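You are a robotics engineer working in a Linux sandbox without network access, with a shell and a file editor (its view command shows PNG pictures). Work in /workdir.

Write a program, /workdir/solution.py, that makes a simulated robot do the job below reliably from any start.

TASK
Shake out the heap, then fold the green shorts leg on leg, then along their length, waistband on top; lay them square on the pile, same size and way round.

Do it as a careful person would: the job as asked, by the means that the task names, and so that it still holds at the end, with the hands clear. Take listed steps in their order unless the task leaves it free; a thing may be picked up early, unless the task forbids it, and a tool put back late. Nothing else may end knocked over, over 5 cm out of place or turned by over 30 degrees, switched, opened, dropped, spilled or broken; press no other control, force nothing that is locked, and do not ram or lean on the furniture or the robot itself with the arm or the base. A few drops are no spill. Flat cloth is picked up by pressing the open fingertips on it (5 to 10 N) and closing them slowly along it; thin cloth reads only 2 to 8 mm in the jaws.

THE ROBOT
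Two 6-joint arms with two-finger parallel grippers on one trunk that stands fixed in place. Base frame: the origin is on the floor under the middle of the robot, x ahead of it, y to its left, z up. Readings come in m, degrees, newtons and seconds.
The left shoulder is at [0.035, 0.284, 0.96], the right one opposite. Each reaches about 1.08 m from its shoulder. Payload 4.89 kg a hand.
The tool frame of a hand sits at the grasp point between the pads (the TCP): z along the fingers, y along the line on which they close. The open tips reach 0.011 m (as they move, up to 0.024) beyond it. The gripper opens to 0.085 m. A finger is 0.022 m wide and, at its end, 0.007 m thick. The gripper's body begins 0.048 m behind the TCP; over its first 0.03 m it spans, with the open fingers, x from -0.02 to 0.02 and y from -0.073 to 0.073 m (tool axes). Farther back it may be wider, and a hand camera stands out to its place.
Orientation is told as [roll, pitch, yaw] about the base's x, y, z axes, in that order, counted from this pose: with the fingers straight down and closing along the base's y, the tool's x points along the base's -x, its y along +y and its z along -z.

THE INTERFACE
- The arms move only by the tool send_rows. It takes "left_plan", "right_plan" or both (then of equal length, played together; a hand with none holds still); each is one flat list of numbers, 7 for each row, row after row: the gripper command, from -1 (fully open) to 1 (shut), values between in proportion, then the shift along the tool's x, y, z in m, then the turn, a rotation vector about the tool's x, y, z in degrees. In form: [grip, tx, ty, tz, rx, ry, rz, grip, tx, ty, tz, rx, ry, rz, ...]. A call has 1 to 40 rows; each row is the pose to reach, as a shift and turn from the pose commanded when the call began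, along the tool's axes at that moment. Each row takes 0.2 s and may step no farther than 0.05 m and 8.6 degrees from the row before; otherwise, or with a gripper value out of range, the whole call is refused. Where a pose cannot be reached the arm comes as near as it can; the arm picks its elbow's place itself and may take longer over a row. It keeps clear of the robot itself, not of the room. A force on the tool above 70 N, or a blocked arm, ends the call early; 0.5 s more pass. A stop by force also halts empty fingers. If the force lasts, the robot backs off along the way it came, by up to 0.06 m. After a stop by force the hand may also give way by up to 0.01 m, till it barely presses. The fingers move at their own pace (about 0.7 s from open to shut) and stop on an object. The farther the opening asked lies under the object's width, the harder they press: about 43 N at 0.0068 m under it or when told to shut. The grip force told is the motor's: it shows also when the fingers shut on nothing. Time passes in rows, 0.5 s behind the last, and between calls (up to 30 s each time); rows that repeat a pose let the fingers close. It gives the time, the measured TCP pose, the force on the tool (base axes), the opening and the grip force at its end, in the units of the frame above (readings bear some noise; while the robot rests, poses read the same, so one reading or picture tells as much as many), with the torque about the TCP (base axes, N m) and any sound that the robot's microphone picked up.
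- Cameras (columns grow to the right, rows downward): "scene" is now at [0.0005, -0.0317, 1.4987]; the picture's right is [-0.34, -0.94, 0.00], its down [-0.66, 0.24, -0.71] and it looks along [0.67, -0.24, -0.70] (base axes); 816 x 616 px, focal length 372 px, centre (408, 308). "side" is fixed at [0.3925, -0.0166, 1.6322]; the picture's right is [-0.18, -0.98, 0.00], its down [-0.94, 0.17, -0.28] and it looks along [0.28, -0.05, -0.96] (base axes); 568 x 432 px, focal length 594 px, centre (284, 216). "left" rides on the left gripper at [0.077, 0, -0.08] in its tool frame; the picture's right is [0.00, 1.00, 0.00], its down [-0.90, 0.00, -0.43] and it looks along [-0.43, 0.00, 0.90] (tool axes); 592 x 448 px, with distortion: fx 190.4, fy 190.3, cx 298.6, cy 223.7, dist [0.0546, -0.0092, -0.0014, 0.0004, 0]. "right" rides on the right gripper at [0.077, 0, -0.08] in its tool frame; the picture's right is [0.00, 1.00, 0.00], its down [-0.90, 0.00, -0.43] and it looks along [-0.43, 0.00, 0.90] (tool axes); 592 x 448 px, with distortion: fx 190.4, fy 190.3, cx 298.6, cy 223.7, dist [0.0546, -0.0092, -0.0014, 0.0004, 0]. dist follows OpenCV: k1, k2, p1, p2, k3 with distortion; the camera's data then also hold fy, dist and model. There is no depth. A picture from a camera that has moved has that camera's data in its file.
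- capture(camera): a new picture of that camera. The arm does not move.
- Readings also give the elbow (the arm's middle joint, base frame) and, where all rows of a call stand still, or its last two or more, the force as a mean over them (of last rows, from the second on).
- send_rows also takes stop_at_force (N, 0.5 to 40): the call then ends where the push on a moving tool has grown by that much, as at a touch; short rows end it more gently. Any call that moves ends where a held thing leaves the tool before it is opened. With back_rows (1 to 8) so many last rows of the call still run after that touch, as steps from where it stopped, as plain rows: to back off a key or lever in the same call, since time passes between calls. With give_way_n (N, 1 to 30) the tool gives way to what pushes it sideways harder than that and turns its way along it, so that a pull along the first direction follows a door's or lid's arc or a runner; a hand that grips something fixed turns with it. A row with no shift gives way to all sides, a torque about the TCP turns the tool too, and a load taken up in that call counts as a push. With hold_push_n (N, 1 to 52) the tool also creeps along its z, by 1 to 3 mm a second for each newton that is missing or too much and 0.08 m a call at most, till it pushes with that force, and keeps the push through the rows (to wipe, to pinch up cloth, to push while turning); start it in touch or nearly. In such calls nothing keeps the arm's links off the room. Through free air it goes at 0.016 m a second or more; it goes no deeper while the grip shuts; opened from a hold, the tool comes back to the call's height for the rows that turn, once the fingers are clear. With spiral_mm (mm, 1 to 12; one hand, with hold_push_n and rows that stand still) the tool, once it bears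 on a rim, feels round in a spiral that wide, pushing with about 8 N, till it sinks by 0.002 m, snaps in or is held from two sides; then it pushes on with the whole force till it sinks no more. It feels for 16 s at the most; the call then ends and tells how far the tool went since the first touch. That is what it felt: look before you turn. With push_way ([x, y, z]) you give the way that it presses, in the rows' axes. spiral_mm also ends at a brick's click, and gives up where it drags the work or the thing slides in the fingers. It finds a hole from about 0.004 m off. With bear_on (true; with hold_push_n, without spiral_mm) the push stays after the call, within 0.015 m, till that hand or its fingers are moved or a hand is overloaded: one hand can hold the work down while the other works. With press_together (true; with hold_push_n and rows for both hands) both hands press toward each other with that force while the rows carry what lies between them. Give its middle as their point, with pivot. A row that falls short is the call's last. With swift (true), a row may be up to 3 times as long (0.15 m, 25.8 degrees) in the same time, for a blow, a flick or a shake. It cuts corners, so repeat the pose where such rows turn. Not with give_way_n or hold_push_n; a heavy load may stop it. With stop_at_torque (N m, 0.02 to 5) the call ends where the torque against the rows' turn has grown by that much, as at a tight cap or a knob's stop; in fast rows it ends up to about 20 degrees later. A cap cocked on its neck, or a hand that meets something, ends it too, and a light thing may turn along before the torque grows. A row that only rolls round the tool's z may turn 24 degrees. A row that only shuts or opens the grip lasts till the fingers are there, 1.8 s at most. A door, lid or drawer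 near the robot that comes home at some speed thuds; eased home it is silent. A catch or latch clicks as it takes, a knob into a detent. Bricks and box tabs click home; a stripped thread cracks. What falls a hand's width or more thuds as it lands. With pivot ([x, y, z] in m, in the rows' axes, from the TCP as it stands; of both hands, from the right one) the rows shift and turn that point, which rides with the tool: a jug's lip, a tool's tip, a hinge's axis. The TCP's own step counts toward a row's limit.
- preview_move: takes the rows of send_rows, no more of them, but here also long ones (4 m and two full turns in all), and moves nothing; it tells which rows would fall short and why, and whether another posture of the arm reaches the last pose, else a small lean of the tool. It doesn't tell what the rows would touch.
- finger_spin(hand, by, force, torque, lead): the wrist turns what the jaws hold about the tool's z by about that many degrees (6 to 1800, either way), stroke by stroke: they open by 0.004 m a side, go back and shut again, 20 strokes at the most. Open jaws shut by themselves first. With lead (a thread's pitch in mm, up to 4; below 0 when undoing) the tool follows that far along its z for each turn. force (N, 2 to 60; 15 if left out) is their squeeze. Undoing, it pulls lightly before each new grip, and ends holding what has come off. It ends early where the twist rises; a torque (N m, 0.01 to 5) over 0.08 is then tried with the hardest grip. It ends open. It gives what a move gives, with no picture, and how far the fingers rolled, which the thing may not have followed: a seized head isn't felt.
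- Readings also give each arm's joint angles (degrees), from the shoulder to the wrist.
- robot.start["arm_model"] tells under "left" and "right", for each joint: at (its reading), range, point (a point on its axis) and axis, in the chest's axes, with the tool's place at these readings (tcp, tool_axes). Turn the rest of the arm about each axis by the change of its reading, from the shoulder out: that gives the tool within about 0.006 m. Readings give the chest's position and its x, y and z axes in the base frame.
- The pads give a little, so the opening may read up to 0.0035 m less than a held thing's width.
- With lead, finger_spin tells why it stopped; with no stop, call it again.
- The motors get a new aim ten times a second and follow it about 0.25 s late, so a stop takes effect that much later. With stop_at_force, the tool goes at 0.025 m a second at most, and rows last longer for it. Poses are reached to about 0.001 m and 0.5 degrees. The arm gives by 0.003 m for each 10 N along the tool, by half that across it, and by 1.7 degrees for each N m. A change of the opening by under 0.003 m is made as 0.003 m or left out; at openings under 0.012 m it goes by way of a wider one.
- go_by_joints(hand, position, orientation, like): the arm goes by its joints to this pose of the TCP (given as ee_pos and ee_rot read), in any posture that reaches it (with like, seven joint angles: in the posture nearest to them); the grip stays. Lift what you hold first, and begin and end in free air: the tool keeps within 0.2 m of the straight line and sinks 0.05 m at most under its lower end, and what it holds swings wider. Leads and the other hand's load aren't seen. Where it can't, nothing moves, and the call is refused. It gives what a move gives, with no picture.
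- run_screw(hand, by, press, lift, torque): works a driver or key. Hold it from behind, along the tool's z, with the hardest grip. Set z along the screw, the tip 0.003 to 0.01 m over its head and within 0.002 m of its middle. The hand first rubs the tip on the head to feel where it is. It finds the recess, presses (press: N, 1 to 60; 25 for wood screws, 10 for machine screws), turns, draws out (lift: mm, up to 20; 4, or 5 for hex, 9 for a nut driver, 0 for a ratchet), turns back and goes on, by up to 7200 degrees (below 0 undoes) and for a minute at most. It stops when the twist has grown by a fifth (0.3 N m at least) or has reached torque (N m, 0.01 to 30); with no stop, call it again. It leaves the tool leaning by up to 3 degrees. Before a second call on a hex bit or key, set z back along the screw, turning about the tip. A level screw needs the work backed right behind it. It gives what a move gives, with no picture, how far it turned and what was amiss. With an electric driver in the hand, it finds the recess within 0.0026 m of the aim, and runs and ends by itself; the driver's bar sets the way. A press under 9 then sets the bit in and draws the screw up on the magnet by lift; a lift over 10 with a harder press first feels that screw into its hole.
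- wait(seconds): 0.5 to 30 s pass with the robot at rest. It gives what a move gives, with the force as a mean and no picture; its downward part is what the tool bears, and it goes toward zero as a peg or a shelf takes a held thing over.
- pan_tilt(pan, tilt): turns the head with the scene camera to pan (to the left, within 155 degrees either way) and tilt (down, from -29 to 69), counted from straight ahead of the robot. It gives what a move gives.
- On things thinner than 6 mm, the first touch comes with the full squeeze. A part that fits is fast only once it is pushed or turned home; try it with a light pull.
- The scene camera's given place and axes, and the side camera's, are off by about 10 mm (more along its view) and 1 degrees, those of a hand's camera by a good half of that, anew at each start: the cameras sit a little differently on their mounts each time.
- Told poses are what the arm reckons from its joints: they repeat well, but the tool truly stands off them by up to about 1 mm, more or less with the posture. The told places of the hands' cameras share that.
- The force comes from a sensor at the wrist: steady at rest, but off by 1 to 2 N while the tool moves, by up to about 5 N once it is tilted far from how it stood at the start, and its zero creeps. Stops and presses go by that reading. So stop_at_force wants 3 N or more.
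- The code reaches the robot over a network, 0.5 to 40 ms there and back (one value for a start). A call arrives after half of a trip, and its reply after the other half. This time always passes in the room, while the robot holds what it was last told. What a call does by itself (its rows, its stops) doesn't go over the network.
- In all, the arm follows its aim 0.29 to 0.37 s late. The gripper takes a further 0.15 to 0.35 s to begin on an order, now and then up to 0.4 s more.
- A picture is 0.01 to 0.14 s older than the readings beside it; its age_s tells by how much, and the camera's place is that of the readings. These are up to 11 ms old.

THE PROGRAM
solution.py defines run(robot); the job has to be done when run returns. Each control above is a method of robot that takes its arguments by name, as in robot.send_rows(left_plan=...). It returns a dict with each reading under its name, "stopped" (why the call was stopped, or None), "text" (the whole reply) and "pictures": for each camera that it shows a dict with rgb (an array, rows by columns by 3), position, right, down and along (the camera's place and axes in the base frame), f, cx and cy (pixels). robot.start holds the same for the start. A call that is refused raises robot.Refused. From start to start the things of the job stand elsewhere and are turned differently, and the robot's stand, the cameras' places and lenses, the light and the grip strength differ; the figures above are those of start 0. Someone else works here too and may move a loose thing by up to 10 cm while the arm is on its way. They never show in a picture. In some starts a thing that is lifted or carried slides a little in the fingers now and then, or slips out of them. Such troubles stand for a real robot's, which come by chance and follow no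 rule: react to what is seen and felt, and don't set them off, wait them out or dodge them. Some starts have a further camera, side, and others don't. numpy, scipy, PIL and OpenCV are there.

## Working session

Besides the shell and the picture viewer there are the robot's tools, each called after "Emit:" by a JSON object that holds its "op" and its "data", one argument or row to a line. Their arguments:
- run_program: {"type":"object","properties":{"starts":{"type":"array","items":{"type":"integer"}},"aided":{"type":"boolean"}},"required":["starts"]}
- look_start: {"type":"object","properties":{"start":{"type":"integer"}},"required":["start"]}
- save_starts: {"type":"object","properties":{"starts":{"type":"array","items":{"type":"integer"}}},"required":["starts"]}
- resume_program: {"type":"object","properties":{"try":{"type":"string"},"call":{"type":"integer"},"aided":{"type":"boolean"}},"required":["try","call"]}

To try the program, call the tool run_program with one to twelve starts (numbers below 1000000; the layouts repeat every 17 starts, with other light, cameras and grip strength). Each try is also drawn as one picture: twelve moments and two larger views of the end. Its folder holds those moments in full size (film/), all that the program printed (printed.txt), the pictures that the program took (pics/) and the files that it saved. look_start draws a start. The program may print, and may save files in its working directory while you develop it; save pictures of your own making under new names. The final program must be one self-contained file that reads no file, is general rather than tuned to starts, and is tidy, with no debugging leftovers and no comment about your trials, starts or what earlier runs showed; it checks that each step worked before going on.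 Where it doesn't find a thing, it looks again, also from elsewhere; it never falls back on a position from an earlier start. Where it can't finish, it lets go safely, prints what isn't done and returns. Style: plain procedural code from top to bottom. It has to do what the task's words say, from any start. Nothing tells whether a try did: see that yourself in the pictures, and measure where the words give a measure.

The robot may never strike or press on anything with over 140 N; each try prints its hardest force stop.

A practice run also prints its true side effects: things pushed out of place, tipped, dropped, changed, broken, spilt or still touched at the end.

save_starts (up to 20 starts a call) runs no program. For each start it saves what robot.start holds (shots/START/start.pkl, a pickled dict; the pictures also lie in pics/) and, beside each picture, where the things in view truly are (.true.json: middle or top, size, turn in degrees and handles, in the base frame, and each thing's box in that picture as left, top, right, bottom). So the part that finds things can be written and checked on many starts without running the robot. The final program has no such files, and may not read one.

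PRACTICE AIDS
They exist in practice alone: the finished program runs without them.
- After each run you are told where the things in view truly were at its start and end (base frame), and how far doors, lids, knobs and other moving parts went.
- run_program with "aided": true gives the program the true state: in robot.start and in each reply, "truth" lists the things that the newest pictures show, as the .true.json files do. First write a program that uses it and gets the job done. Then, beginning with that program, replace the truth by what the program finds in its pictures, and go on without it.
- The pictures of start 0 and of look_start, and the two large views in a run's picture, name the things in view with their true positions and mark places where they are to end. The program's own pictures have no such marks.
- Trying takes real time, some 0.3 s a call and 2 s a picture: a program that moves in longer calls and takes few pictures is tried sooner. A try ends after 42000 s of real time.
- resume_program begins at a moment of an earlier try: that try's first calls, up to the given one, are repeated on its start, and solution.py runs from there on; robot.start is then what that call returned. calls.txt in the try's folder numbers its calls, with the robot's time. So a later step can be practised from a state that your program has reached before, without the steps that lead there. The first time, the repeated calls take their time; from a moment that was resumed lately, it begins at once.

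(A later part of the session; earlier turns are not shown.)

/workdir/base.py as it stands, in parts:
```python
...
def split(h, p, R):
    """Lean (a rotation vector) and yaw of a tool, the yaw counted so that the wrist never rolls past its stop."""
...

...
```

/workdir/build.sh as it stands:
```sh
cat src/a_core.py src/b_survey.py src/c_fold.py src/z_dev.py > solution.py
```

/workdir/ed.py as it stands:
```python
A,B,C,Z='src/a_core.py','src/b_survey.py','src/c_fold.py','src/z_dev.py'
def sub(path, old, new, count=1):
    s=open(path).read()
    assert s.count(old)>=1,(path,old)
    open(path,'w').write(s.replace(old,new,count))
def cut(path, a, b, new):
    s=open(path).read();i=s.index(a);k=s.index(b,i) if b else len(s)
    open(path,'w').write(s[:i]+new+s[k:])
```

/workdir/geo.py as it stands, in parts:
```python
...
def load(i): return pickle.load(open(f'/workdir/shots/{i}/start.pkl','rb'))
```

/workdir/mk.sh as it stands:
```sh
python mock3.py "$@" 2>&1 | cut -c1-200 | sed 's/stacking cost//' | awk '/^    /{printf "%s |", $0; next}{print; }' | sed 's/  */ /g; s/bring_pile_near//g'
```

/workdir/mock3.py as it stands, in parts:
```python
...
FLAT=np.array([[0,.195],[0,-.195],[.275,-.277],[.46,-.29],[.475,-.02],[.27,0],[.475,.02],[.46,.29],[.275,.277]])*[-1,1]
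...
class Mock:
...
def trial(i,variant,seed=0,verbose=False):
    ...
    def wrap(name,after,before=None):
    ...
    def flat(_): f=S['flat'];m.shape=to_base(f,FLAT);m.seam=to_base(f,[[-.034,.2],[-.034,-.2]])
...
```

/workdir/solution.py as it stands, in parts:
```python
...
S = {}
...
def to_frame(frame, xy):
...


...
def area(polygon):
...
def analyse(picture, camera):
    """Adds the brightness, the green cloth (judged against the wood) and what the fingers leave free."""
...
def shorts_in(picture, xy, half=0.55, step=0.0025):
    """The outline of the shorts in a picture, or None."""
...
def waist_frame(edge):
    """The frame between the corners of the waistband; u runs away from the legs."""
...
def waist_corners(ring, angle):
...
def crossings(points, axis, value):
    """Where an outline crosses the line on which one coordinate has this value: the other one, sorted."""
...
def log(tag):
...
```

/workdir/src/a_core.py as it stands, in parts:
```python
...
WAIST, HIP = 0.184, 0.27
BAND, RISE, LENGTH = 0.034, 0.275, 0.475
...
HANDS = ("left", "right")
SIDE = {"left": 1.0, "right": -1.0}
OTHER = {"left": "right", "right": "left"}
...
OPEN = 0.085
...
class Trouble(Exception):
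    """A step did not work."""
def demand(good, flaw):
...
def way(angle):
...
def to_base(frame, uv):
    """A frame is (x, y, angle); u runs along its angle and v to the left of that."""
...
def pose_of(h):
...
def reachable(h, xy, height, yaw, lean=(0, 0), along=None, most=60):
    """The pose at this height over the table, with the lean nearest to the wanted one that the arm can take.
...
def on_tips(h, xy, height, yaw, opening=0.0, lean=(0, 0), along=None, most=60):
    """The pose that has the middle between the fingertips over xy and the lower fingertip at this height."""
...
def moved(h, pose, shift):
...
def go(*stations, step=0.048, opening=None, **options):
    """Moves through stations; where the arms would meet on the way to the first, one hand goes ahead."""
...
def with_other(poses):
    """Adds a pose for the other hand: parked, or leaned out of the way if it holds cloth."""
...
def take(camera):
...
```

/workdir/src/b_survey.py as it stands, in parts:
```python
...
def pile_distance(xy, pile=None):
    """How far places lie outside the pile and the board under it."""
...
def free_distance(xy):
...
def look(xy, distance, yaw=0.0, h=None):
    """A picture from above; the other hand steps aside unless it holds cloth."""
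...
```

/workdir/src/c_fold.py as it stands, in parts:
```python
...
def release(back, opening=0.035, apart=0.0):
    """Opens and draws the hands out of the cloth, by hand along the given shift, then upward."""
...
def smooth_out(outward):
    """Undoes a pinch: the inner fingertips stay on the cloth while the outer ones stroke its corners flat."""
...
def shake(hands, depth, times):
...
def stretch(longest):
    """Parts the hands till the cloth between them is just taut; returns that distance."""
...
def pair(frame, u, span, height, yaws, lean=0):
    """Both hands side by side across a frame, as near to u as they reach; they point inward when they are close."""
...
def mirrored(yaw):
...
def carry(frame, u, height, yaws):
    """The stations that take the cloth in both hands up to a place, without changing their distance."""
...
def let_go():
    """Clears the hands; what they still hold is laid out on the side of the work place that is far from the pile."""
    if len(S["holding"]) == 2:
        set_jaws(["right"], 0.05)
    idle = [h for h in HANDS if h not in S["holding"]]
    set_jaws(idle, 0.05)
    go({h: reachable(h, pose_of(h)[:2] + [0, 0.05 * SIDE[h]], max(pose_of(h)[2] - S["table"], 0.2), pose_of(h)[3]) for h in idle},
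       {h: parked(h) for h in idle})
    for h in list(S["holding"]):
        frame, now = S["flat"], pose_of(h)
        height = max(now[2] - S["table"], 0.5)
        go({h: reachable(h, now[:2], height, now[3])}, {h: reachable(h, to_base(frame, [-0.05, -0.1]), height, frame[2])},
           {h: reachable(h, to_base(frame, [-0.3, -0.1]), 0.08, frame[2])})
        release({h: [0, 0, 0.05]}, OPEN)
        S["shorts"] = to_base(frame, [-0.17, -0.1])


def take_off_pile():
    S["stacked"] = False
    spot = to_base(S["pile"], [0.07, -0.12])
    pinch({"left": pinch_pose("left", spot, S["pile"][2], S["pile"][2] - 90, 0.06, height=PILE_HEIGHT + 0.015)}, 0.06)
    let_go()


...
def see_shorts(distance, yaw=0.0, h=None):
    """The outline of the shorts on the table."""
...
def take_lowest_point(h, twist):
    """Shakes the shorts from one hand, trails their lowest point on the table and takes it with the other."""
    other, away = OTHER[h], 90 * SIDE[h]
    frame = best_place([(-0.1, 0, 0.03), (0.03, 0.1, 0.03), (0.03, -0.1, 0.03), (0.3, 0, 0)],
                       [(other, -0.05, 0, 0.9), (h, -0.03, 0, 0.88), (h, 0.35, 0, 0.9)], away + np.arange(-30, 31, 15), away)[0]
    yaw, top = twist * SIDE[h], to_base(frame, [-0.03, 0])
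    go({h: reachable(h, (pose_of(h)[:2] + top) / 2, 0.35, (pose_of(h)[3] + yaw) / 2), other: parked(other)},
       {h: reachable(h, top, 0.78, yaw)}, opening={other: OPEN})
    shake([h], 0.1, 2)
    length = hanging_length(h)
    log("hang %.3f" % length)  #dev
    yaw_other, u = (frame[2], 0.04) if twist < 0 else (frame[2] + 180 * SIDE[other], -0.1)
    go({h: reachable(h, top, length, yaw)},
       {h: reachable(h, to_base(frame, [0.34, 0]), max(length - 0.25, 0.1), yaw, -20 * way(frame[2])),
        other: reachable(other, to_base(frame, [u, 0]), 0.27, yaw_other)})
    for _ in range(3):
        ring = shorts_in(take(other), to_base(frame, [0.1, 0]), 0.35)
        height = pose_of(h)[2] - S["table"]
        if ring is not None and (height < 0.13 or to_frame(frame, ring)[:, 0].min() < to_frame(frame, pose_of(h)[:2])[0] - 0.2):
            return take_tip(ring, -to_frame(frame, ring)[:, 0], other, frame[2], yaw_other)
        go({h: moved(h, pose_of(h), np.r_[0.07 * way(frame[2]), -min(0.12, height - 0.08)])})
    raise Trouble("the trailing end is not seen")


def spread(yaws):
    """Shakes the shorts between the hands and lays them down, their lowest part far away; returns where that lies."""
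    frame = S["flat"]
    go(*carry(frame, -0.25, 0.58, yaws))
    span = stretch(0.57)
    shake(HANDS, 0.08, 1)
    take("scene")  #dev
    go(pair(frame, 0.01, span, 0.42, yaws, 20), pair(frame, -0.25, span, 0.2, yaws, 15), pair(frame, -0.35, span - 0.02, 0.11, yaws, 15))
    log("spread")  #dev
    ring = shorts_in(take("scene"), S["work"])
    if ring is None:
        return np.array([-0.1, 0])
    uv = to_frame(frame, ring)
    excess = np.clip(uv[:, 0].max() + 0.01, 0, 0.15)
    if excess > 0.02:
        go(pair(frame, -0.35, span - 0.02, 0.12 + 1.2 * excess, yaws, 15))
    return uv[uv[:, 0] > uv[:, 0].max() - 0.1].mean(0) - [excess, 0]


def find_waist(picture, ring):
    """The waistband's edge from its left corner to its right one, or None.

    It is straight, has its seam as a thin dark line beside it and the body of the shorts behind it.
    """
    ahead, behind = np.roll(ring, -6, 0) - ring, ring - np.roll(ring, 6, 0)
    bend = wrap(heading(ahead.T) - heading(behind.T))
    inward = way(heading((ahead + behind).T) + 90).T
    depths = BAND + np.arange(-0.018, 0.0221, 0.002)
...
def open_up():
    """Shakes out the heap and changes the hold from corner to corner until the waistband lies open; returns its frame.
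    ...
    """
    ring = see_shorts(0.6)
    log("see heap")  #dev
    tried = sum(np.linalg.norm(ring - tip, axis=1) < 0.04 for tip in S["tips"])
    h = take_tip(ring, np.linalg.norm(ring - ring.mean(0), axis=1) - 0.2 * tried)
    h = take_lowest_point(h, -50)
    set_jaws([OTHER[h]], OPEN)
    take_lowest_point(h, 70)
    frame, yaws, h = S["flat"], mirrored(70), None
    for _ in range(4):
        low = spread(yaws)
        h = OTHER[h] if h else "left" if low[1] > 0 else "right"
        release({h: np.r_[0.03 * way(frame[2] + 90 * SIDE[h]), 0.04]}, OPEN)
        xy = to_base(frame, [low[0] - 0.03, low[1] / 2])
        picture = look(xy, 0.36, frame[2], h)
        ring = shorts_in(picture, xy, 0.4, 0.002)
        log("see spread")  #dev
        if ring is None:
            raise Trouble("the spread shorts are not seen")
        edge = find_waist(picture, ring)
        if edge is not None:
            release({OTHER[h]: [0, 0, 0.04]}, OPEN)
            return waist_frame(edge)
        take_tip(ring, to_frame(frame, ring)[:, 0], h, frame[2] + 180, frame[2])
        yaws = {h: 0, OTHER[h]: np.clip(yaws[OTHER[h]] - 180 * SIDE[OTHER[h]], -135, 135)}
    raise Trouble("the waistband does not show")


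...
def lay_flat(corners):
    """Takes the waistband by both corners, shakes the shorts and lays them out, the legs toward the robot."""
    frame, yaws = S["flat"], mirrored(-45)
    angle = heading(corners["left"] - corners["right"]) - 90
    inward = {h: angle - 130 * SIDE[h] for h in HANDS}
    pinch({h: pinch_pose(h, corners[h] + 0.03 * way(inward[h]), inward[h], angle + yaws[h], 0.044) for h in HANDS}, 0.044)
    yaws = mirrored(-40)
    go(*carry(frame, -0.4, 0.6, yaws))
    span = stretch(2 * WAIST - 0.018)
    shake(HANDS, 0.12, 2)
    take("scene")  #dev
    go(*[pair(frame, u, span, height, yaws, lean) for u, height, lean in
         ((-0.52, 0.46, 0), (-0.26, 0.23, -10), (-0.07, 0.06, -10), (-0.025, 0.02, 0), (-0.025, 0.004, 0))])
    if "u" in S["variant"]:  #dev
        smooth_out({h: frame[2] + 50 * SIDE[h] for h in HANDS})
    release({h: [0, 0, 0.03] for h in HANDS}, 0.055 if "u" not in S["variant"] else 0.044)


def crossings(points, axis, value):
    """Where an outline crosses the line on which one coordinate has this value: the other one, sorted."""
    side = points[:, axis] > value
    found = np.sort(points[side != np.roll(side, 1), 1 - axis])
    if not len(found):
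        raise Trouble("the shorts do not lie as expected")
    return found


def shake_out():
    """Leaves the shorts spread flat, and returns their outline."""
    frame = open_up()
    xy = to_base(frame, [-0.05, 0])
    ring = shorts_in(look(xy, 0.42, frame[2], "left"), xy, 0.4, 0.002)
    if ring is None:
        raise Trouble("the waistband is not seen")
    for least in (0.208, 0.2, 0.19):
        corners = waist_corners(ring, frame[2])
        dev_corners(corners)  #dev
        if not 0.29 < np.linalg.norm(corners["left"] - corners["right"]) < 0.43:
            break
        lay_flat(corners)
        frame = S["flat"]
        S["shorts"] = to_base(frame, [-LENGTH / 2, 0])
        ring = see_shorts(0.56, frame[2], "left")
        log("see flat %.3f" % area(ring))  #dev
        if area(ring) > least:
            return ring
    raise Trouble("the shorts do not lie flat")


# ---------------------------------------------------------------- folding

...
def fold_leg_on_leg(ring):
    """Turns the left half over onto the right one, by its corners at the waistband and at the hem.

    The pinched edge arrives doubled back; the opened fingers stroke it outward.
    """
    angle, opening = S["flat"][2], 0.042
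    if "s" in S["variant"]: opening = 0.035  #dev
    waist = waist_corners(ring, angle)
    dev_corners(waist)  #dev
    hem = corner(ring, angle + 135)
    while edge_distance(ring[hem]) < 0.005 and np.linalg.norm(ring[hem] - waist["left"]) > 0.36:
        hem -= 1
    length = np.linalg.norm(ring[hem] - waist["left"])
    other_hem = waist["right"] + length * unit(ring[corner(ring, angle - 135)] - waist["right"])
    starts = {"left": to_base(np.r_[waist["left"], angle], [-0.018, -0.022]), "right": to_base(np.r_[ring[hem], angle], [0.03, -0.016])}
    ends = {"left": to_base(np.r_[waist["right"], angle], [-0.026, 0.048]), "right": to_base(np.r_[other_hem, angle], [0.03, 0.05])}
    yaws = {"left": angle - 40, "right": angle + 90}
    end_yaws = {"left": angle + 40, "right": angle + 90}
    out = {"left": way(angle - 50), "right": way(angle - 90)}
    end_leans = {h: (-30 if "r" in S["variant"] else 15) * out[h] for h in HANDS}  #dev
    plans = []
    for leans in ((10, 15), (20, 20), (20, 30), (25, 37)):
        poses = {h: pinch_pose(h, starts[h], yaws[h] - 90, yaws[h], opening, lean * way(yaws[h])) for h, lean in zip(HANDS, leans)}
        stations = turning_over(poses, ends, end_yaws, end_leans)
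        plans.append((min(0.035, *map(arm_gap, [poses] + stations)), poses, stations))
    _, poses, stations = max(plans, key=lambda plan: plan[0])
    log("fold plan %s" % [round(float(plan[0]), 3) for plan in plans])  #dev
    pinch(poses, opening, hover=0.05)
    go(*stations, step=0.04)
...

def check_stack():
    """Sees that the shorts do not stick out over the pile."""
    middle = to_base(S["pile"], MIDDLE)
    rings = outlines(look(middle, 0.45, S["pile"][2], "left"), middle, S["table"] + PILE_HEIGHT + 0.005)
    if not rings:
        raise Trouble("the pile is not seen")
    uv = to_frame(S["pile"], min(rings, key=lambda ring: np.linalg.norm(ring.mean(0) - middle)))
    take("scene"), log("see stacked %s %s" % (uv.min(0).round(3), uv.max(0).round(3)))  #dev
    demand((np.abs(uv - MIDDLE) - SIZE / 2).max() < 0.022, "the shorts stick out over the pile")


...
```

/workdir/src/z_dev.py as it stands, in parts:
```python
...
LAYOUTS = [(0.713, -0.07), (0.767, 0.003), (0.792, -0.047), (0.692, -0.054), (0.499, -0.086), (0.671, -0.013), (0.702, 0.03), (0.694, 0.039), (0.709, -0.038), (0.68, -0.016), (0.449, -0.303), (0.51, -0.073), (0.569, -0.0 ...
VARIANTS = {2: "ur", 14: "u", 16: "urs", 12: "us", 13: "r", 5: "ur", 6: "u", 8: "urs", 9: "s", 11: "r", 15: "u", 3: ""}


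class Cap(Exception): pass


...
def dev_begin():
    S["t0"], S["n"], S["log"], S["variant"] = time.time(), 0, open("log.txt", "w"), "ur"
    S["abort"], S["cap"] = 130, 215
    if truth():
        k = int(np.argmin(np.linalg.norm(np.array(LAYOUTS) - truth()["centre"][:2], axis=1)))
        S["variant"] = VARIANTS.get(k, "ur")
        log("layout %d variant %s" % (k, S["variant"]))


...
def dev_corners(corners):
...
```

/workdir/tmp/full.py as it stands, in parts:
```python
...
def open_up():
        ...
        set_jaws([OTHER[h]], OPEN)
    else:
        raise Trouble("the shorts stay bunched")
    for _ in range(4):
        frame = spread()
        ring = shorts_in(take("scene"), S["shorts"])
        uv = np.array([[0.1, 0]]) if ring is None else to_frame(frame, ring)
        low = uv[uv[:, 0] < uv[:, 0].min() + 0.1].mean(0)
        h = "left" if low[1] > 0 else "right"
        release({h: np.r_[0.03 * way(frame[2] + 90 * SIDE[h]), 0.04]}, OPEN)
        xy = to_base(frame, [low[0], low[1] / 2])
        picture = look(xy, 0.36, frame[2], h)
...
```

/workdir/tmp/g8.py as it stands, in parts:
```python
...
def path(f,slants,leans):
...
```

View /workdir/tmp/a.png

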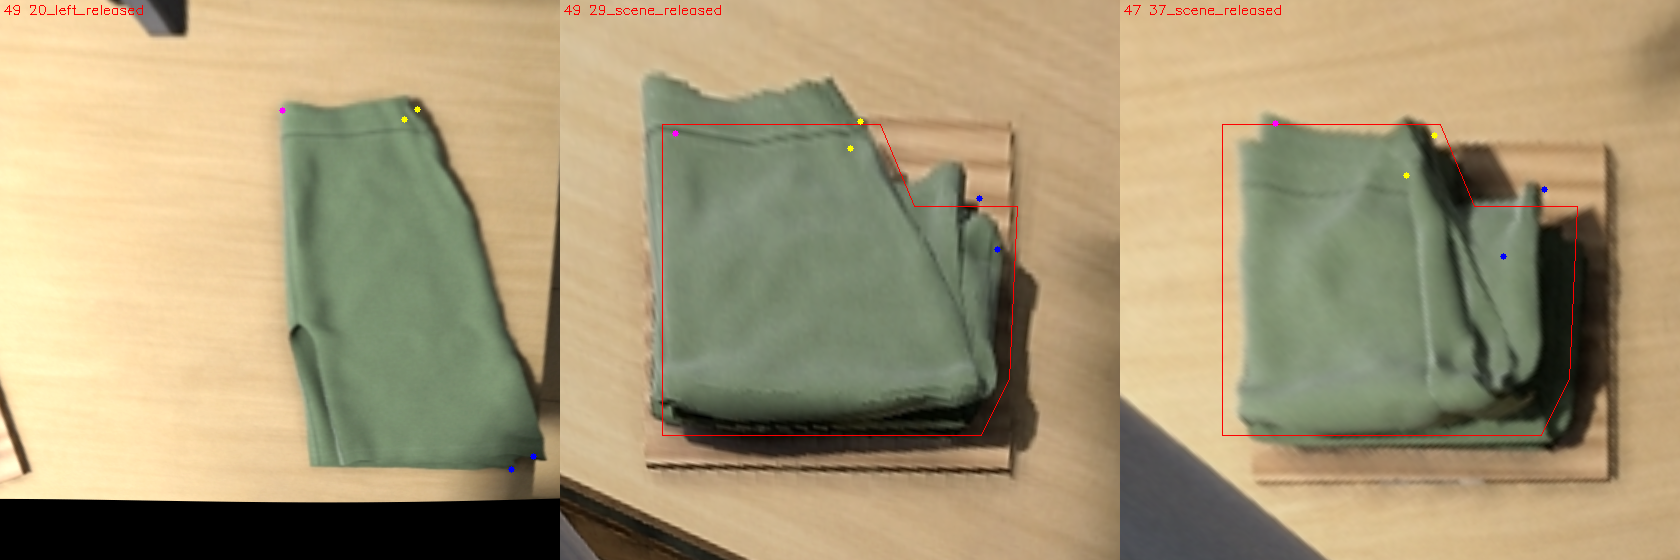

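```bash
cd /workdir; cat > fl.py <<'E'
import sys,re,glob,pickle,numpy as np
sys.path.insert(0,'/workdir')
import solution as so
np.set_printoptions(precision=3,suppress=True,linewidth=200)
for d in sorted(sum((glob.glob(f'runs/{r}_start*') for r in sys.argv[1:]),[])):
    n=None
    for l in open(d+'/log.txt'):
        if l.startswith('    snap') and 'left' in l: n=int(l.split()[1])
        if l.startswith('[see flat'):
            p=pickle.load(open(glob.glob(f'{d}/snap_{n:02d}_*')[0],'rb'));so.S.update(p['S']);p=so.analyse(p,'left')
            fr=so.S['flat'];ring=so.shorts_in(p,so.S['shorts']);c=so.waist_corners(ring,fr[2]);f=so.waist_frame([c['left'],c['right']]);uv=so.to_frame(f,ring)
            cr=lambda a,v:so.crossings(uv,a,v)
            print(d[5:],n,'area %.3f ang %.0f W %.3f'%(so.area(ring),f[2]-fr[2],np.linalg.norm(c['left']-c['right'])),'hip',cr(0,-.26)[[0,-1]],'legs',cr(0,-.42),'len',np.array([np.ptp(cr(1,v)) for v in (-.13,0,.13)]),p['truth']['lies_open'] if p['truth'] else '')
E
python fl.py 016 017
```

```text
016_start0 17 area 0.217 ang -1 W 0.327 hip [-0.256  0.265] legs [-0.293 -0.032  0.038  0.286] len [0.465 0.269 0.47 ] 0.9
016_start1 18 area 0.211 ang -0 W 0.335 hip [-0.257  0.268] legs [-0.294 -0.04   0.045  0.294] len [0.447 0.269 0.455] 0.92
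016_start10 21 area 0.214 ang 1 W 0.327 hip [-0.244  0.276] legs [-0.255 -0.008  0.053  0.308] len [0.467 0.275 0.453] 0.9
016_start12 20 area 0.224 ang -0 W 0.333 hip [-0.264  0.273] legs [-0.289 -0.038  0.034  0.269] len [0.471 0.288 0.467] 0.93
016_start13 17 area 0.210 ang 1 W 0.333 hip [-0.249  0.272] legs [-0.263 -0.033  0.05   0.291] len [0.46  0.271 0.458] 0.89
016_start3 18 area 0.195 ang 0 W 0.345 hip [-0.258  0.207] legs [-0.282 -0.027  0.057  0.226] len [0.463 0.272 0.463] 0.82
016_start3 20 area 0.199 ang 1 W 0.331 hip [-0.258  0.214] legs [-0.279 -0.022  0.051  0.226] len [0.465 0.265 0.46 ] 0.83
016_start4 17 area 0.201 ang 1 W 0.352 hip [-0.237  0.292] legs [-0.251  0.009] len [0.472 0.447 0.428] 0.83
016_start7 21 area 0.210 ang 1 W 0.338 hip [-0.25  0.26] legs [-0.272 -0.019  0.064  0.291] len [0.46  0.281 0.458] 0.89
017_start36 21 area 0.193 ang 0 W 0.349 hip [-0.253  0.204] legs [-0.275 -0.018  0.053  0.218] len [0.468 0.272 0.461] 0.82
017_start37 18 area 0.205 ang 5 W 0.374 hip [-0.225  0.268] legs [-0.207 -0.055  0.035  0.281] len [0.439 0.261 0.452] 0.83
017_start37 20 area 0.199 ang -2 W 0.376 hip [-0.221  0.259] legs [-0.1   -0.084  0.013  0.264] len [0.441 0.26  0.459] 0.81
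017_start37 22 area 0.199 ang 1 W 0.371 hip [-0.216  0.262] legs [-0.186 -0.182 -0.174 -0.069  0.02   0.269] len [0.44  0.256 0.457] 0.81
017_start39 18 area 0.200 ang 1 W 0.341 hip [-0.224  0.262] legs [-0.224 -0.033  0.047  0.275] len [0.46  0.266 0.465] 0.85
017_start39 20 area 0.195 ang -2 W 0.334 hip [-0.23   0.235] legs [-0.224 -0.042  0.008  0.237] len [0.465 0.362 0.47 ] 0.83
017_start42 17 area 0.210 ang -0 W 0.337 hip [-0.255  0.255] legs [-0.284 -0.035  0.025  0.271] len [0.462 0.261 0.462] 0.9
017_start47 25 area 0.228 ang -1 W 0.342 hip [-0.258  0.279] legs [-0.291 -0.041  0.058  0.297] len [0.47  0.288 0.467] 0.92
017_start49 18 area 0.217 ang -1 W 0.342 hip [-0.264  0.27 ] legs [-0.293 -0.038  0.044  0.279] len [0.459 0.269 0.464] 0.9
```

```bash
cd /workdir; mkdir -p tmp/src017 && cp src/*.py tmp/src017/ && python - <<'E'
from ed import *
cut(C,'    for h in list(S["holding"]):\n        frame, now','def take_off_pile','''    for h in list(S["holding"]):
        frame, now = S["flat"], pose_of(h)
        v = max(np.arange(-0.15, 0.11, 0.05), key=lambda v: free_distance(to_base(frame, [[-0.1, v], [-0.25, v]])).min())
        go({h: reachable(h, now[:2], max(now[2] - S["table"], 0.5), now[3])},
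           *[{h: reachable(h, to_base(frame, [u, v]), height, frame[2])} for u, height in ((-0.1, 0.65), (-0.28, 0.08))])
        release({h: [0, 0, 0.05]}, OPEN)
        S["shorts"] = to_base(frame, [-0.18, v])


''')
sub(C,'what they still hold is laid out on the side of the work place that is far from the pile','what they still hold is laid out where the work place has the most room')
sub(C,'''        go({h: moved(h, pose_of(h), np.r_[0.07 * way(frame[2]), -min(0.12, height - 0.08)])})
''','''        further = {h: moved(h, pose_of(h), np.r_[0.07 * way(frame[2]), -min(0.12, height - 0.08)])}
        if ring is None:
            further = {hand: moved(hand, pose_of(hand), shift) for hand, shift in
                       ((h, [0, 0, -min(0.08, height - 0.08)]), (other, np.r_[0.08 * way(frame[2]), 0.03]))}
        go(further)
''')
cut(C,'    go(pair(frame, 0.01, span, 0.42','def find_waist','''    extra = 0.1 * (span < 0.45)
    go(pair(frame, 0, span, 0.455 + extra, yaws, 20), pair(frame, -0.32, span, 0.2 + extra, yaws, 15))
    log("spread")  #dev
    ring = shorts_in(take("scene"), S["work"])
    uv = np.array([[-0.1, 0]]) if ring is None else to_frame(frame, ring)
    far = uv[:, 0].max()
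    back = np.clip(far + 0.1, 0, 0.11)
    rise = 1.2 * np.clip(far - back - 0.03, 0, 0.15)
    go(pair(frame, -0.32 - back, span - 0.02, 0.11 + extra + rise, yaws, 15))
    log("far %.2f" % far)  #dev
    take("scene")  #dev
    return np.array([np.clip(far, -0.2, -0.02) - 0.04, uv[uv[:, 0] > far - 0.1, 1].mean()])


''')
sub(C,'''    frame, yaws, h = S["flat"], mirrored(70), None
''','''    frame, yaws = S["flat"], mirrored(70)
''')
sub(C,'''        h = OTHER[h] if h else "left" if low[1] > 0 else "right"
''','''        h = "left" if low[1] > 0 else "right"
''')
sub(C,'''        yaws = {h: 0, OTHER[h]: np.clip(yaws[OTHER[h]] - 180 * SIDE[OTHER[h]], -135, 135)}
''','''        yaws = {h: 0, OTHER[h]: np.clip(wrap(yaws[OTHER[h]] + 180, 10 * SIDE[h]), -135, 135)}
''')
cut(C,'    yaws = mirrored(-40)\n','def crossings','''    for turn in S["variant"]:  #dev
        yaws = mirrored(turn)
        go(*carry(frame, -0.4, 0.6, yaws))
        span = stretch(2 * WAIST - 0.018)
        shake(HANDS, 0.12, 2)
        take("scene")  #dev
        go(*[pair(frame, u, span, height, mirrored(turn + share * (-42 - turn)), lean) for u, height, lean, share in
             ((-0.52, 0.46, 0, 0), (-0.26, 0.23, -10, 0), (-0.07, 0.06, -10, 0.6), (-0.025, 0.02, 0, 1), (-0.025, 0.004, 0, 1))])
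        take("scene"), log("laid %d" % turn)  #dev
    smooth_out({h: frame[2] + 50 * SIDE[h] for h in HANDS})
    release({h: [0, 0, 0.03] for h in HANDS}, 0.044)


''')
cut(C,'def shake_out','# ---------------------------------------------------------------- folding','''def see_flat():
    """The outline of the spread shorts, the frame of their waistband and, by side, the inner and outer edge of the leg."""
    S["shorts"] = to_base(S["flat"], [-LENGTH / 2, 0])
    ring = see_shorts(0.56, S["flat"][2], "left")
    frame = waist_frame(list(waist_corners(ring, S["flat"][2]).values()))
    edges = crossings(to_frame(frame, ring), 0, -0.41)
    inner = {h: edges[SIDE[h] * edges > SIDE[h] * edges.mean()] for h in HANDS}
    legs = {h: np.sort(SIDE[h] * inner[h])[[0, -1]] if len(inner[h]) > 1 else np.r_[0, SIDE[h] * inner[h]] for h in HANDS}
    log("see flat %.3f %s" % (area(ring), [leg.round(3).tolist() for leg in legs.values()]))  #dev
    return ring, frame, legs


def stroke_outward(h, frame, inner):
    """Strokes over a leg, just clear of a single layer, which turns back an edge that lies folded on it."""
    outward = frame[2] + 90 * SIDE[h]
    stations = []
    for u, start in ((-0.41, inner + 0.08), (-0.26, 0.12)):
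        line = to_base(frame, [[u, SIDE[h] * v] for v in start + np.arange(0, 0.19, 0.01)])
        line = line[pile_distance(line) > min(0.03, pile_distance(line[0]) - 0.001)]
        stations += [{h: on_tips(h, xy, height, outward - 180 * SIDE[h], 0, 15 * way(outward))}
                     for xy, height in ((line[0], 0.05), (line[0], 0.006), (line[-1], 0.006), (line[-1], 0.05))]
    go(with_other({h: moved(h, stations[0][h], [0, 0, 0.05])}), opening={h: 0})
    go(*stations, step=0.03)
    log("stroked " + h)  #dev


def shake_out():
    """Leaves the shorts spread flat, and returns their outline."""
    frame = open_up()
    xy = to_base(frame, [-0.05, 0])
    ring = shorts_in(look(xy, 0.42, frame[2], "left"), xy, 0.4, 0.002)
    if ring is None:
        raise Trouble("the waistband is not seen")
    corners = waist_corners(ring, frame[2])
    dev_corners(corners)  #dev
    if not 0.29 < np.linalg.norm(corners["left"] - corners["right"]) < 0.43:
        raise Trouble("the corners of the waistband are not seen")
    lay_flat(corners)
    ring, frame, legs = see_flat()
    narrow = [h for h in HANDS if np.ptp(legs[h]) < 0.24]
    for h in narrow:
        stroke_outward(h, frame, legs[h][0])
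    if narrow:
        ring, frame, legs = see_flat()
    demand(area(ring) > 0.203 and min(map(np.ptp, legs.values())) > 0.22, "the shorts do not lie flat")
    return ring


''')
sub(C,'''    if "s" in S["variant"]: opening = 0.035  #dev
''','')
sub(C,'''    end_leans = {h: (-30 if "r" in S["variant"] else 15) * out[h] for h in HANDS}  #dev
''','''    end_leans = {h: 15 * out[h] for h in HANDS}
''')
cut(Z,'VARIANTS =','class Cap','''VA, VB, VC = [-70, -100, -30], [-100, -70, -30], [-85, -115, -85]
VARIANTS = {2: VA, 14: VB, 16: VC, 12: VA, 13: VB, 5: VC, 6: VA, 8: VB, 9: VC, 11: VA, 15: VB, 3: VC}


''')
sub(Z,'open("log.txt", "w"), "ur"','open("log.txt", "w"), VA')
sub(Z,'VARIANTS.get(k, "ur")','VARIANTS.get(k, VA)')
sub(Z,'130, 215','130, 235')
E
sh build.sh; sed -n 70,200p mock3.py
```

```text
    so.log=log;so.keep=lambda *a:None;so.dev_begin=lambda:S.update(abort=0,variant=variant);so.dev_waist=lambda e,r:e;so.dev_corners=lambda c:0
    so.hanging_length=lambda h:0.6
    ft=so.find_things
    def find_things(*a):
        m.pile,heap=ft(*a);m.shape=heap+HEAP;return m.pile.copy(),heap
    so.find_things=find_things
    bp=so.best_place
    def best_place(*a):
        f,c=bp(*a)
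        if m.stage=='take_lowest_point': m.shape=to_base(f,[[-.03,0],[.1,-.07],[.25,-.05],[.25,.05],[.1,.07]]);m.seam=None
        return f,c
    so.best_place=best_place
    rt=so.route
    def route(*a):
        rows=rt(*a)
        if rows: gaps[m.stage]=min(gaps[m.stage],*[so.arm_gap(r) for r in rows])
        return rows
    so.route=route
    def wrap(name,after,before=None):
        fn=getattr(so,name)
        def w(*a):
            if before: before()
            old=m.stage;m.stage=name;t=m.r['time'];r=fn(*a);m.stage=old;times[name]+=round(m.r['time']-t)
            after(r)
            if name in COL: shapes.append((COL[name],m.shape))
            return r
        setattr(so,name,w)
    def spread():
        last['n']+=1;f=S['flat']
        if last['n']<3:
            side=rng.choice([-1,1]);m.shape=to_base(f,[[-.02,side*.1],[-.2,side*.24],[-.4,side*.2],[-.4,-side*.2],[-.25,-side*.15]]);m.seam=None;return
        f=np.r_[to_base(f,[rng.uniform(-.08,-.01),rng.uniform(-.03,.03)]),f[2]+rng.uniform(-12,12)]
        m.shape=to_base(f,[[0,.19],[0,-.19],[-.25,-.23],[-.33,0],[-.25,.23]]);m.seam=to_base(f,[[-.034,.2],[-.034,-.2]])
    def flat(_): f=S['flat'];m.shape=to_base(f,FLAT);m.seam=to_base(f,[[-.034,.2],[-.034,-.2]])
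    def half(_): m.shape=to_base(S['flat'],HALF);m.seam=None
    def gone(_): m.shape=None
    def none(r): pass
    for n,a in (('survey',none),('open_up',none),('take_lowest_point',none),('lay_flat',flat),('fold_leg_on_leg',half),('slide_pile',none),('bring_pile_near',none),('fold_onto_pile',gone)): wrap(n,a)
    wrap('spread',none,spread)
    m.stage='look'
    inj=os.environ.get('INJ')
    if inj:
        name,k=inj.split(':');fn0=getattr(so,name);cnt=[0]
        so.dev_begin=lambda:S.update(abort=1e9,variant=variant)
        def bad(*a,**kw):
            r=fn0(*a,**kw);cnt[0]+=1
            if cnt[0]==int(k): raise so.Trouble('injected')
            return r
        setattr(so,name,bad)
        def down(_): m.shape=S['shorts']+HEAP;m.seam=None;last['n']=0
        wrap('let_go',down)
    so.run(m)
    print(i,variant,'t',round(m.r['time']),'calls',m.calls,list(times.values()),'flat',S['flat'].round(2),'aside %.2f'%np.linalg.norm(S['aside']),'offset',S['offset'].round(2),'gaps',{k[:8]:round(float(g),2) for k,g in gaps.items() if g<.05})
    for k,b in m.bad.items():
        if b[0]<-.015: print('      ',k,b)
    im=np.full((270,340,3),255,np.uint8);px=lambda q:np.c_[(1.1-q[:,1])*200,(1.35-q[:,0])*200].astype(np.int32)
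    for n,o in S['edges']: cv2.polylines(im,[px(np.array([n*o+2*n[::-1]*[1,-1],n*o-2*n[::-1]*[1,-1]]))],False,(0,0,255))
    cv2.fillPoly(im,[px(to_base(S['pile'],so.PACK))],(0,100,0))
    for p in piles[:-1]: cv2.polylines(im,[px(to_base(p,so.MIDDLE+so.BOARD*[[1,1],[1,-1],[-1,-1],[-1,1]]))],True,(0,200,255))
    for c,q in shapes: cv2.polylines(im,[px(q)],True,c)
    for h in so.HANDS: cv2.circle(im,tuple(px(so.BASE[h][None])[0].tolist()),200,(150,200,200))
    cv2.putText(im,str(i),(5,15),0,.5,(0,0,0));IMS.append(im)
if __name__=='__main__':
    for i in map(int,sys.argv[1].split(',')):
        for vv in sys.argv[2].split(','): trial(i,vv,int(sys.argv[3]) if len(sys.argv)>3 else 0,len(sys.argv)>4)
    from mont import mont
    mont(IMS,5,1,'tmp/a.png')
```

```bash
cd /workdir; python - <<'E'
from ed import *
sub('mock3.py',"def flat(_): f=S['flat'];m.shape=to_base(f,FLAT);","def flat(_,k=.29): f=S['flat'];m.shape=to_base(f,np.c_[FLAT[:,0],np.clip(FLAT[:,1],-k,k)]);")
sub('mock3.py',"('lay_flat',flat),","('lay_flat',lambda _:flat(_,.22)),('stroke_outward',flat),")
sub('mock3.py',"trial(i,vv,","trial(i,getattr(so,vv,vv),")
E
time sh mk.sh 0,1,2,3,4,5,6,7,8,9,10,11,12,13,14,15,16 VC
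```

```text
 look 0.49 [-0. -0.18] |  0.49 [-0. -0.18] |  0.12 [0. 0.] |0 [-85, -115, -85] t 247 calls 112 [16, 14, 29, 34, 95, 42, 18, 13, 15, 18] flat [0.92 0.1 5. ] aside 0.00 offset [-0. 0.] gaps {}
 look 0.40 [-0. -0.1] |  0.48 [-0. -0.26] |  0.05 [0. 0.] |1 [-85, -115, -85] t 258 calls 118 [15, 24, 29, 34, 96, 43, 18, 13, 16, 17] flat [0.96 0.16 0. ] aside 0.15 offset [0. 0.] gaps {'fold_ont': 0.05}
 look 0.09 [0. 0.] |  0.45 [-0. -0.24] |  0.02 [0. 0.] |2 [-85, -115, -85] t 259 calls 118 [16, 25, 29, 33, 97, 43, 18, 13, 15, 17] flat [0.96 0.08 0. ] aside 0.20 offset [ 0. -0.] gaps {}
 look 0.39 [-0.06 -0. ] |  0.49 [-0.02 -0.26] |  0.05 [0. 0.] |3 [-85, -115, -85] t 258 calls 118 [15, 25, 30, 33, 96, 42, 18, 13, 16, 17] flat [0.94 0.08 0. ] aside 0.20 offset [-0. 0.] gaps {'fold_leg': 0.04}
 look 0.56 [ 0.16 -0.02] |  0.56 [ 0.16 -0.02] |  0.13 [0. 0.] |4 [-85, -115, -85] t 250 calls 112 [16, 18, 30, 33, 97, 42, 18, 13, 13, 18] flat [ 0.83 0.12 20. ] aside 0.00 offset [-0. 0.] gaps {'fold_ont': 0.03}
 look 0.44 [ 0. -0.14] |  0.44 [ 0. -0.14] |  0.07 [0. 0.] |5 [-85, -115, -85] t 246 calls 112 [15, 14, 29, 34, 96, 42, 18, 13, 14, 17] flat [0.91 0.07 0. ] aside 0.00 offset [ 0. -0.] gaps {}
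 look 0.72 [-0.14 -0.2 ] |  0.72 [-0.14 -0.2 ] |  0.55 [-0.04 -0.02] |  0.22 [0. 0.] |6 [-85, -115, -85] t 269 calls 124 [15, 23, 29, 34, 94, 43, 18, 13, 30, 17] flat [ 0.95 0.06 -5. ] aside 0.00 offset [ 0. -0.] gaps {}
 look 0.52 [-0.12 -0.04] |  0.60 [-0.12 -0.18] |  0.19 [0. 0.] |7 [-85, -115, -85] t 253 calls 118 [15, 23, 29, 34, 95, 43, 18, 13, 15, 18] flat [0.93 0.11 0. ] aside 0.15 offset [-0. 0.] gaps {'fold_leg': 0.04}
 look 0.45 [-0.02 -0.12] |  0.50 [-0.02 -0.22] |  0.09 [0. 0.] |8 [-85, -115, -85] t 257 calls 118 [16, 24, 30, 34, 95, 42, 18, 13, 15, 17] flat [0.94 0.06 0. ] aside 0.10 offset [0. 0.] gaps {'fold_leg': 0.05}
 look 0.41 [-0.02 -0.08] |  0.49 [ 0. -0.26] |  0.06 [0. 0.] |9 [-85, -115, -85] t 258 calls 118 [16, 24, 29, 33, 97, 42, 18, 13, 15, 17] flat [0.93 0.07 0. ] aside 0.15 offset [-0. -0.] gaps {}
 look 0.42 [ 0. -0.12] |  0.47 [-0. -0.22] |  0.06 [0. 0.] |10 [-85, -115, -85] t 256 calls 118 [17, 24, 29, 33, 94, 42, 18, 13, 15, 17] flat [ 0.77 -0.03 25. ] aside 0.10 offset [0. 0.] gaps {}
 look 0.55 [ 0.14 -0.04] |  0.55 [ 0.14 -0.04] |  0.13 [0. 0.] |11 [-85, -115, -85] t 246 calls 112 [16, 18, 30, 34, 95, 42, 18, 13, 12, 18] flat [ 0.85 0.17 25. ] aside 0.00 offset [ 0. -0.] gaps {'fold_ont': 0.03}
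 look 0.48 [-0. -0.14] |  0.46 [ 0. -0.16] |  0.08 [0. 0.] |12 [-85, -115, -85] t 247 calls 112 [16, 14, 29, 34, 95, 42, 18, 13, 14, 18] flat [ 0.86 -0.1 -30. ] aside 0.00 offset [-0. 0.] gaps {}
 look 1.13 [ 0.16 -0.26] |  0.81 [ 0.16 -0.26] |  0.61 [0.04 0. ] |  0.27 [0. 0.] |13 [-85, -115, -85] t 271 calls 124 [16, 28, 30, 34, 96, 43, 18, 13, 24, 17] flat [ 0.82 0.23 -5. ] aside 0.00 offset [-0. 0.] gaps {'fold_leg': 0.01, 'fold_ont': 0.03}
 look 0.88 [-0.14 -0.12] |  0.98 [-0.14 -0.28] |  0.28 [0. 0.] |14 [-85, -115, -85] t 269 calls 124 [16, 33, 30, 34, 96, 43, 18, 13, 16, 17] flat [0.99 0.14 0. ] aside 0.15 offset [-0. 0.] gaps {'fold_leg': 0.04}
 look 0.60 [-0.08 -0.12] |  0.66 [-0.08 -0.3 ] |  0.15 [0. 0.] |15 [-85, -115, -85] t 258 calls 118 [15, 25, 30, 34, 95, 43, 18, 13, 16, 17] flat [0.9 0.2 5. ] aside 0.15 offset [-0.02 -0.01] gaps {'fold_leg': 0.03}
 look 0.52 [-0.02 -0.18] |  0.57 [-0.02 -0.28] |  0.12 [0. 0.] |16 [-85, -115, -85] t 258 calls 118 [15, 24, 30, 34, 95, 43, 18, 13, 15, 17] flat [0.99 0.14 0. ] aside 0.10 offset [-0. 0.] gaps {'fold_leg': 0.05}
real	4m28.621s
user	3m43.241s
sys	0m18.166s
```

```bash
cd /workdir; python - <<'E'
from ed import *
cut(Z,'VARIANTS =','class Cap','''VARIANTS = {2: VA, 14: VB, 16: VC, 0: VA, 1: VB, 4: VC, 7: VA, 10: VB, 12: VC, 6: VA, 9: VB, 3: VC}


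''')
sub(C,'''    check_stack()


def keep''','''    check_stack()
    if S["variant"] == VC and S["reading"]["time"] < 275: take_off_pile(), see_shorts(0.6), log("see taken off")  #dev


def keep''')
E
sh build.sh; sh mk.sh 4 VC
```

```text
 look 0.56 [ 0.16 -0.02] |  0.56 [ 0.16 -0.02] |  0.13 [0. 0.] | look trouble the shorts are not seen |Not done: the shorts are not seen
4 [-85, -115, -85] t 278 calls 124 [16, 19, 30, 33, 97, 42, 18, 13, 13, 18] flat [ 0.83 0.12 20. ] aside 0.00 offset [-0. 0.] gaps {'fold_ont': 0.03}
```

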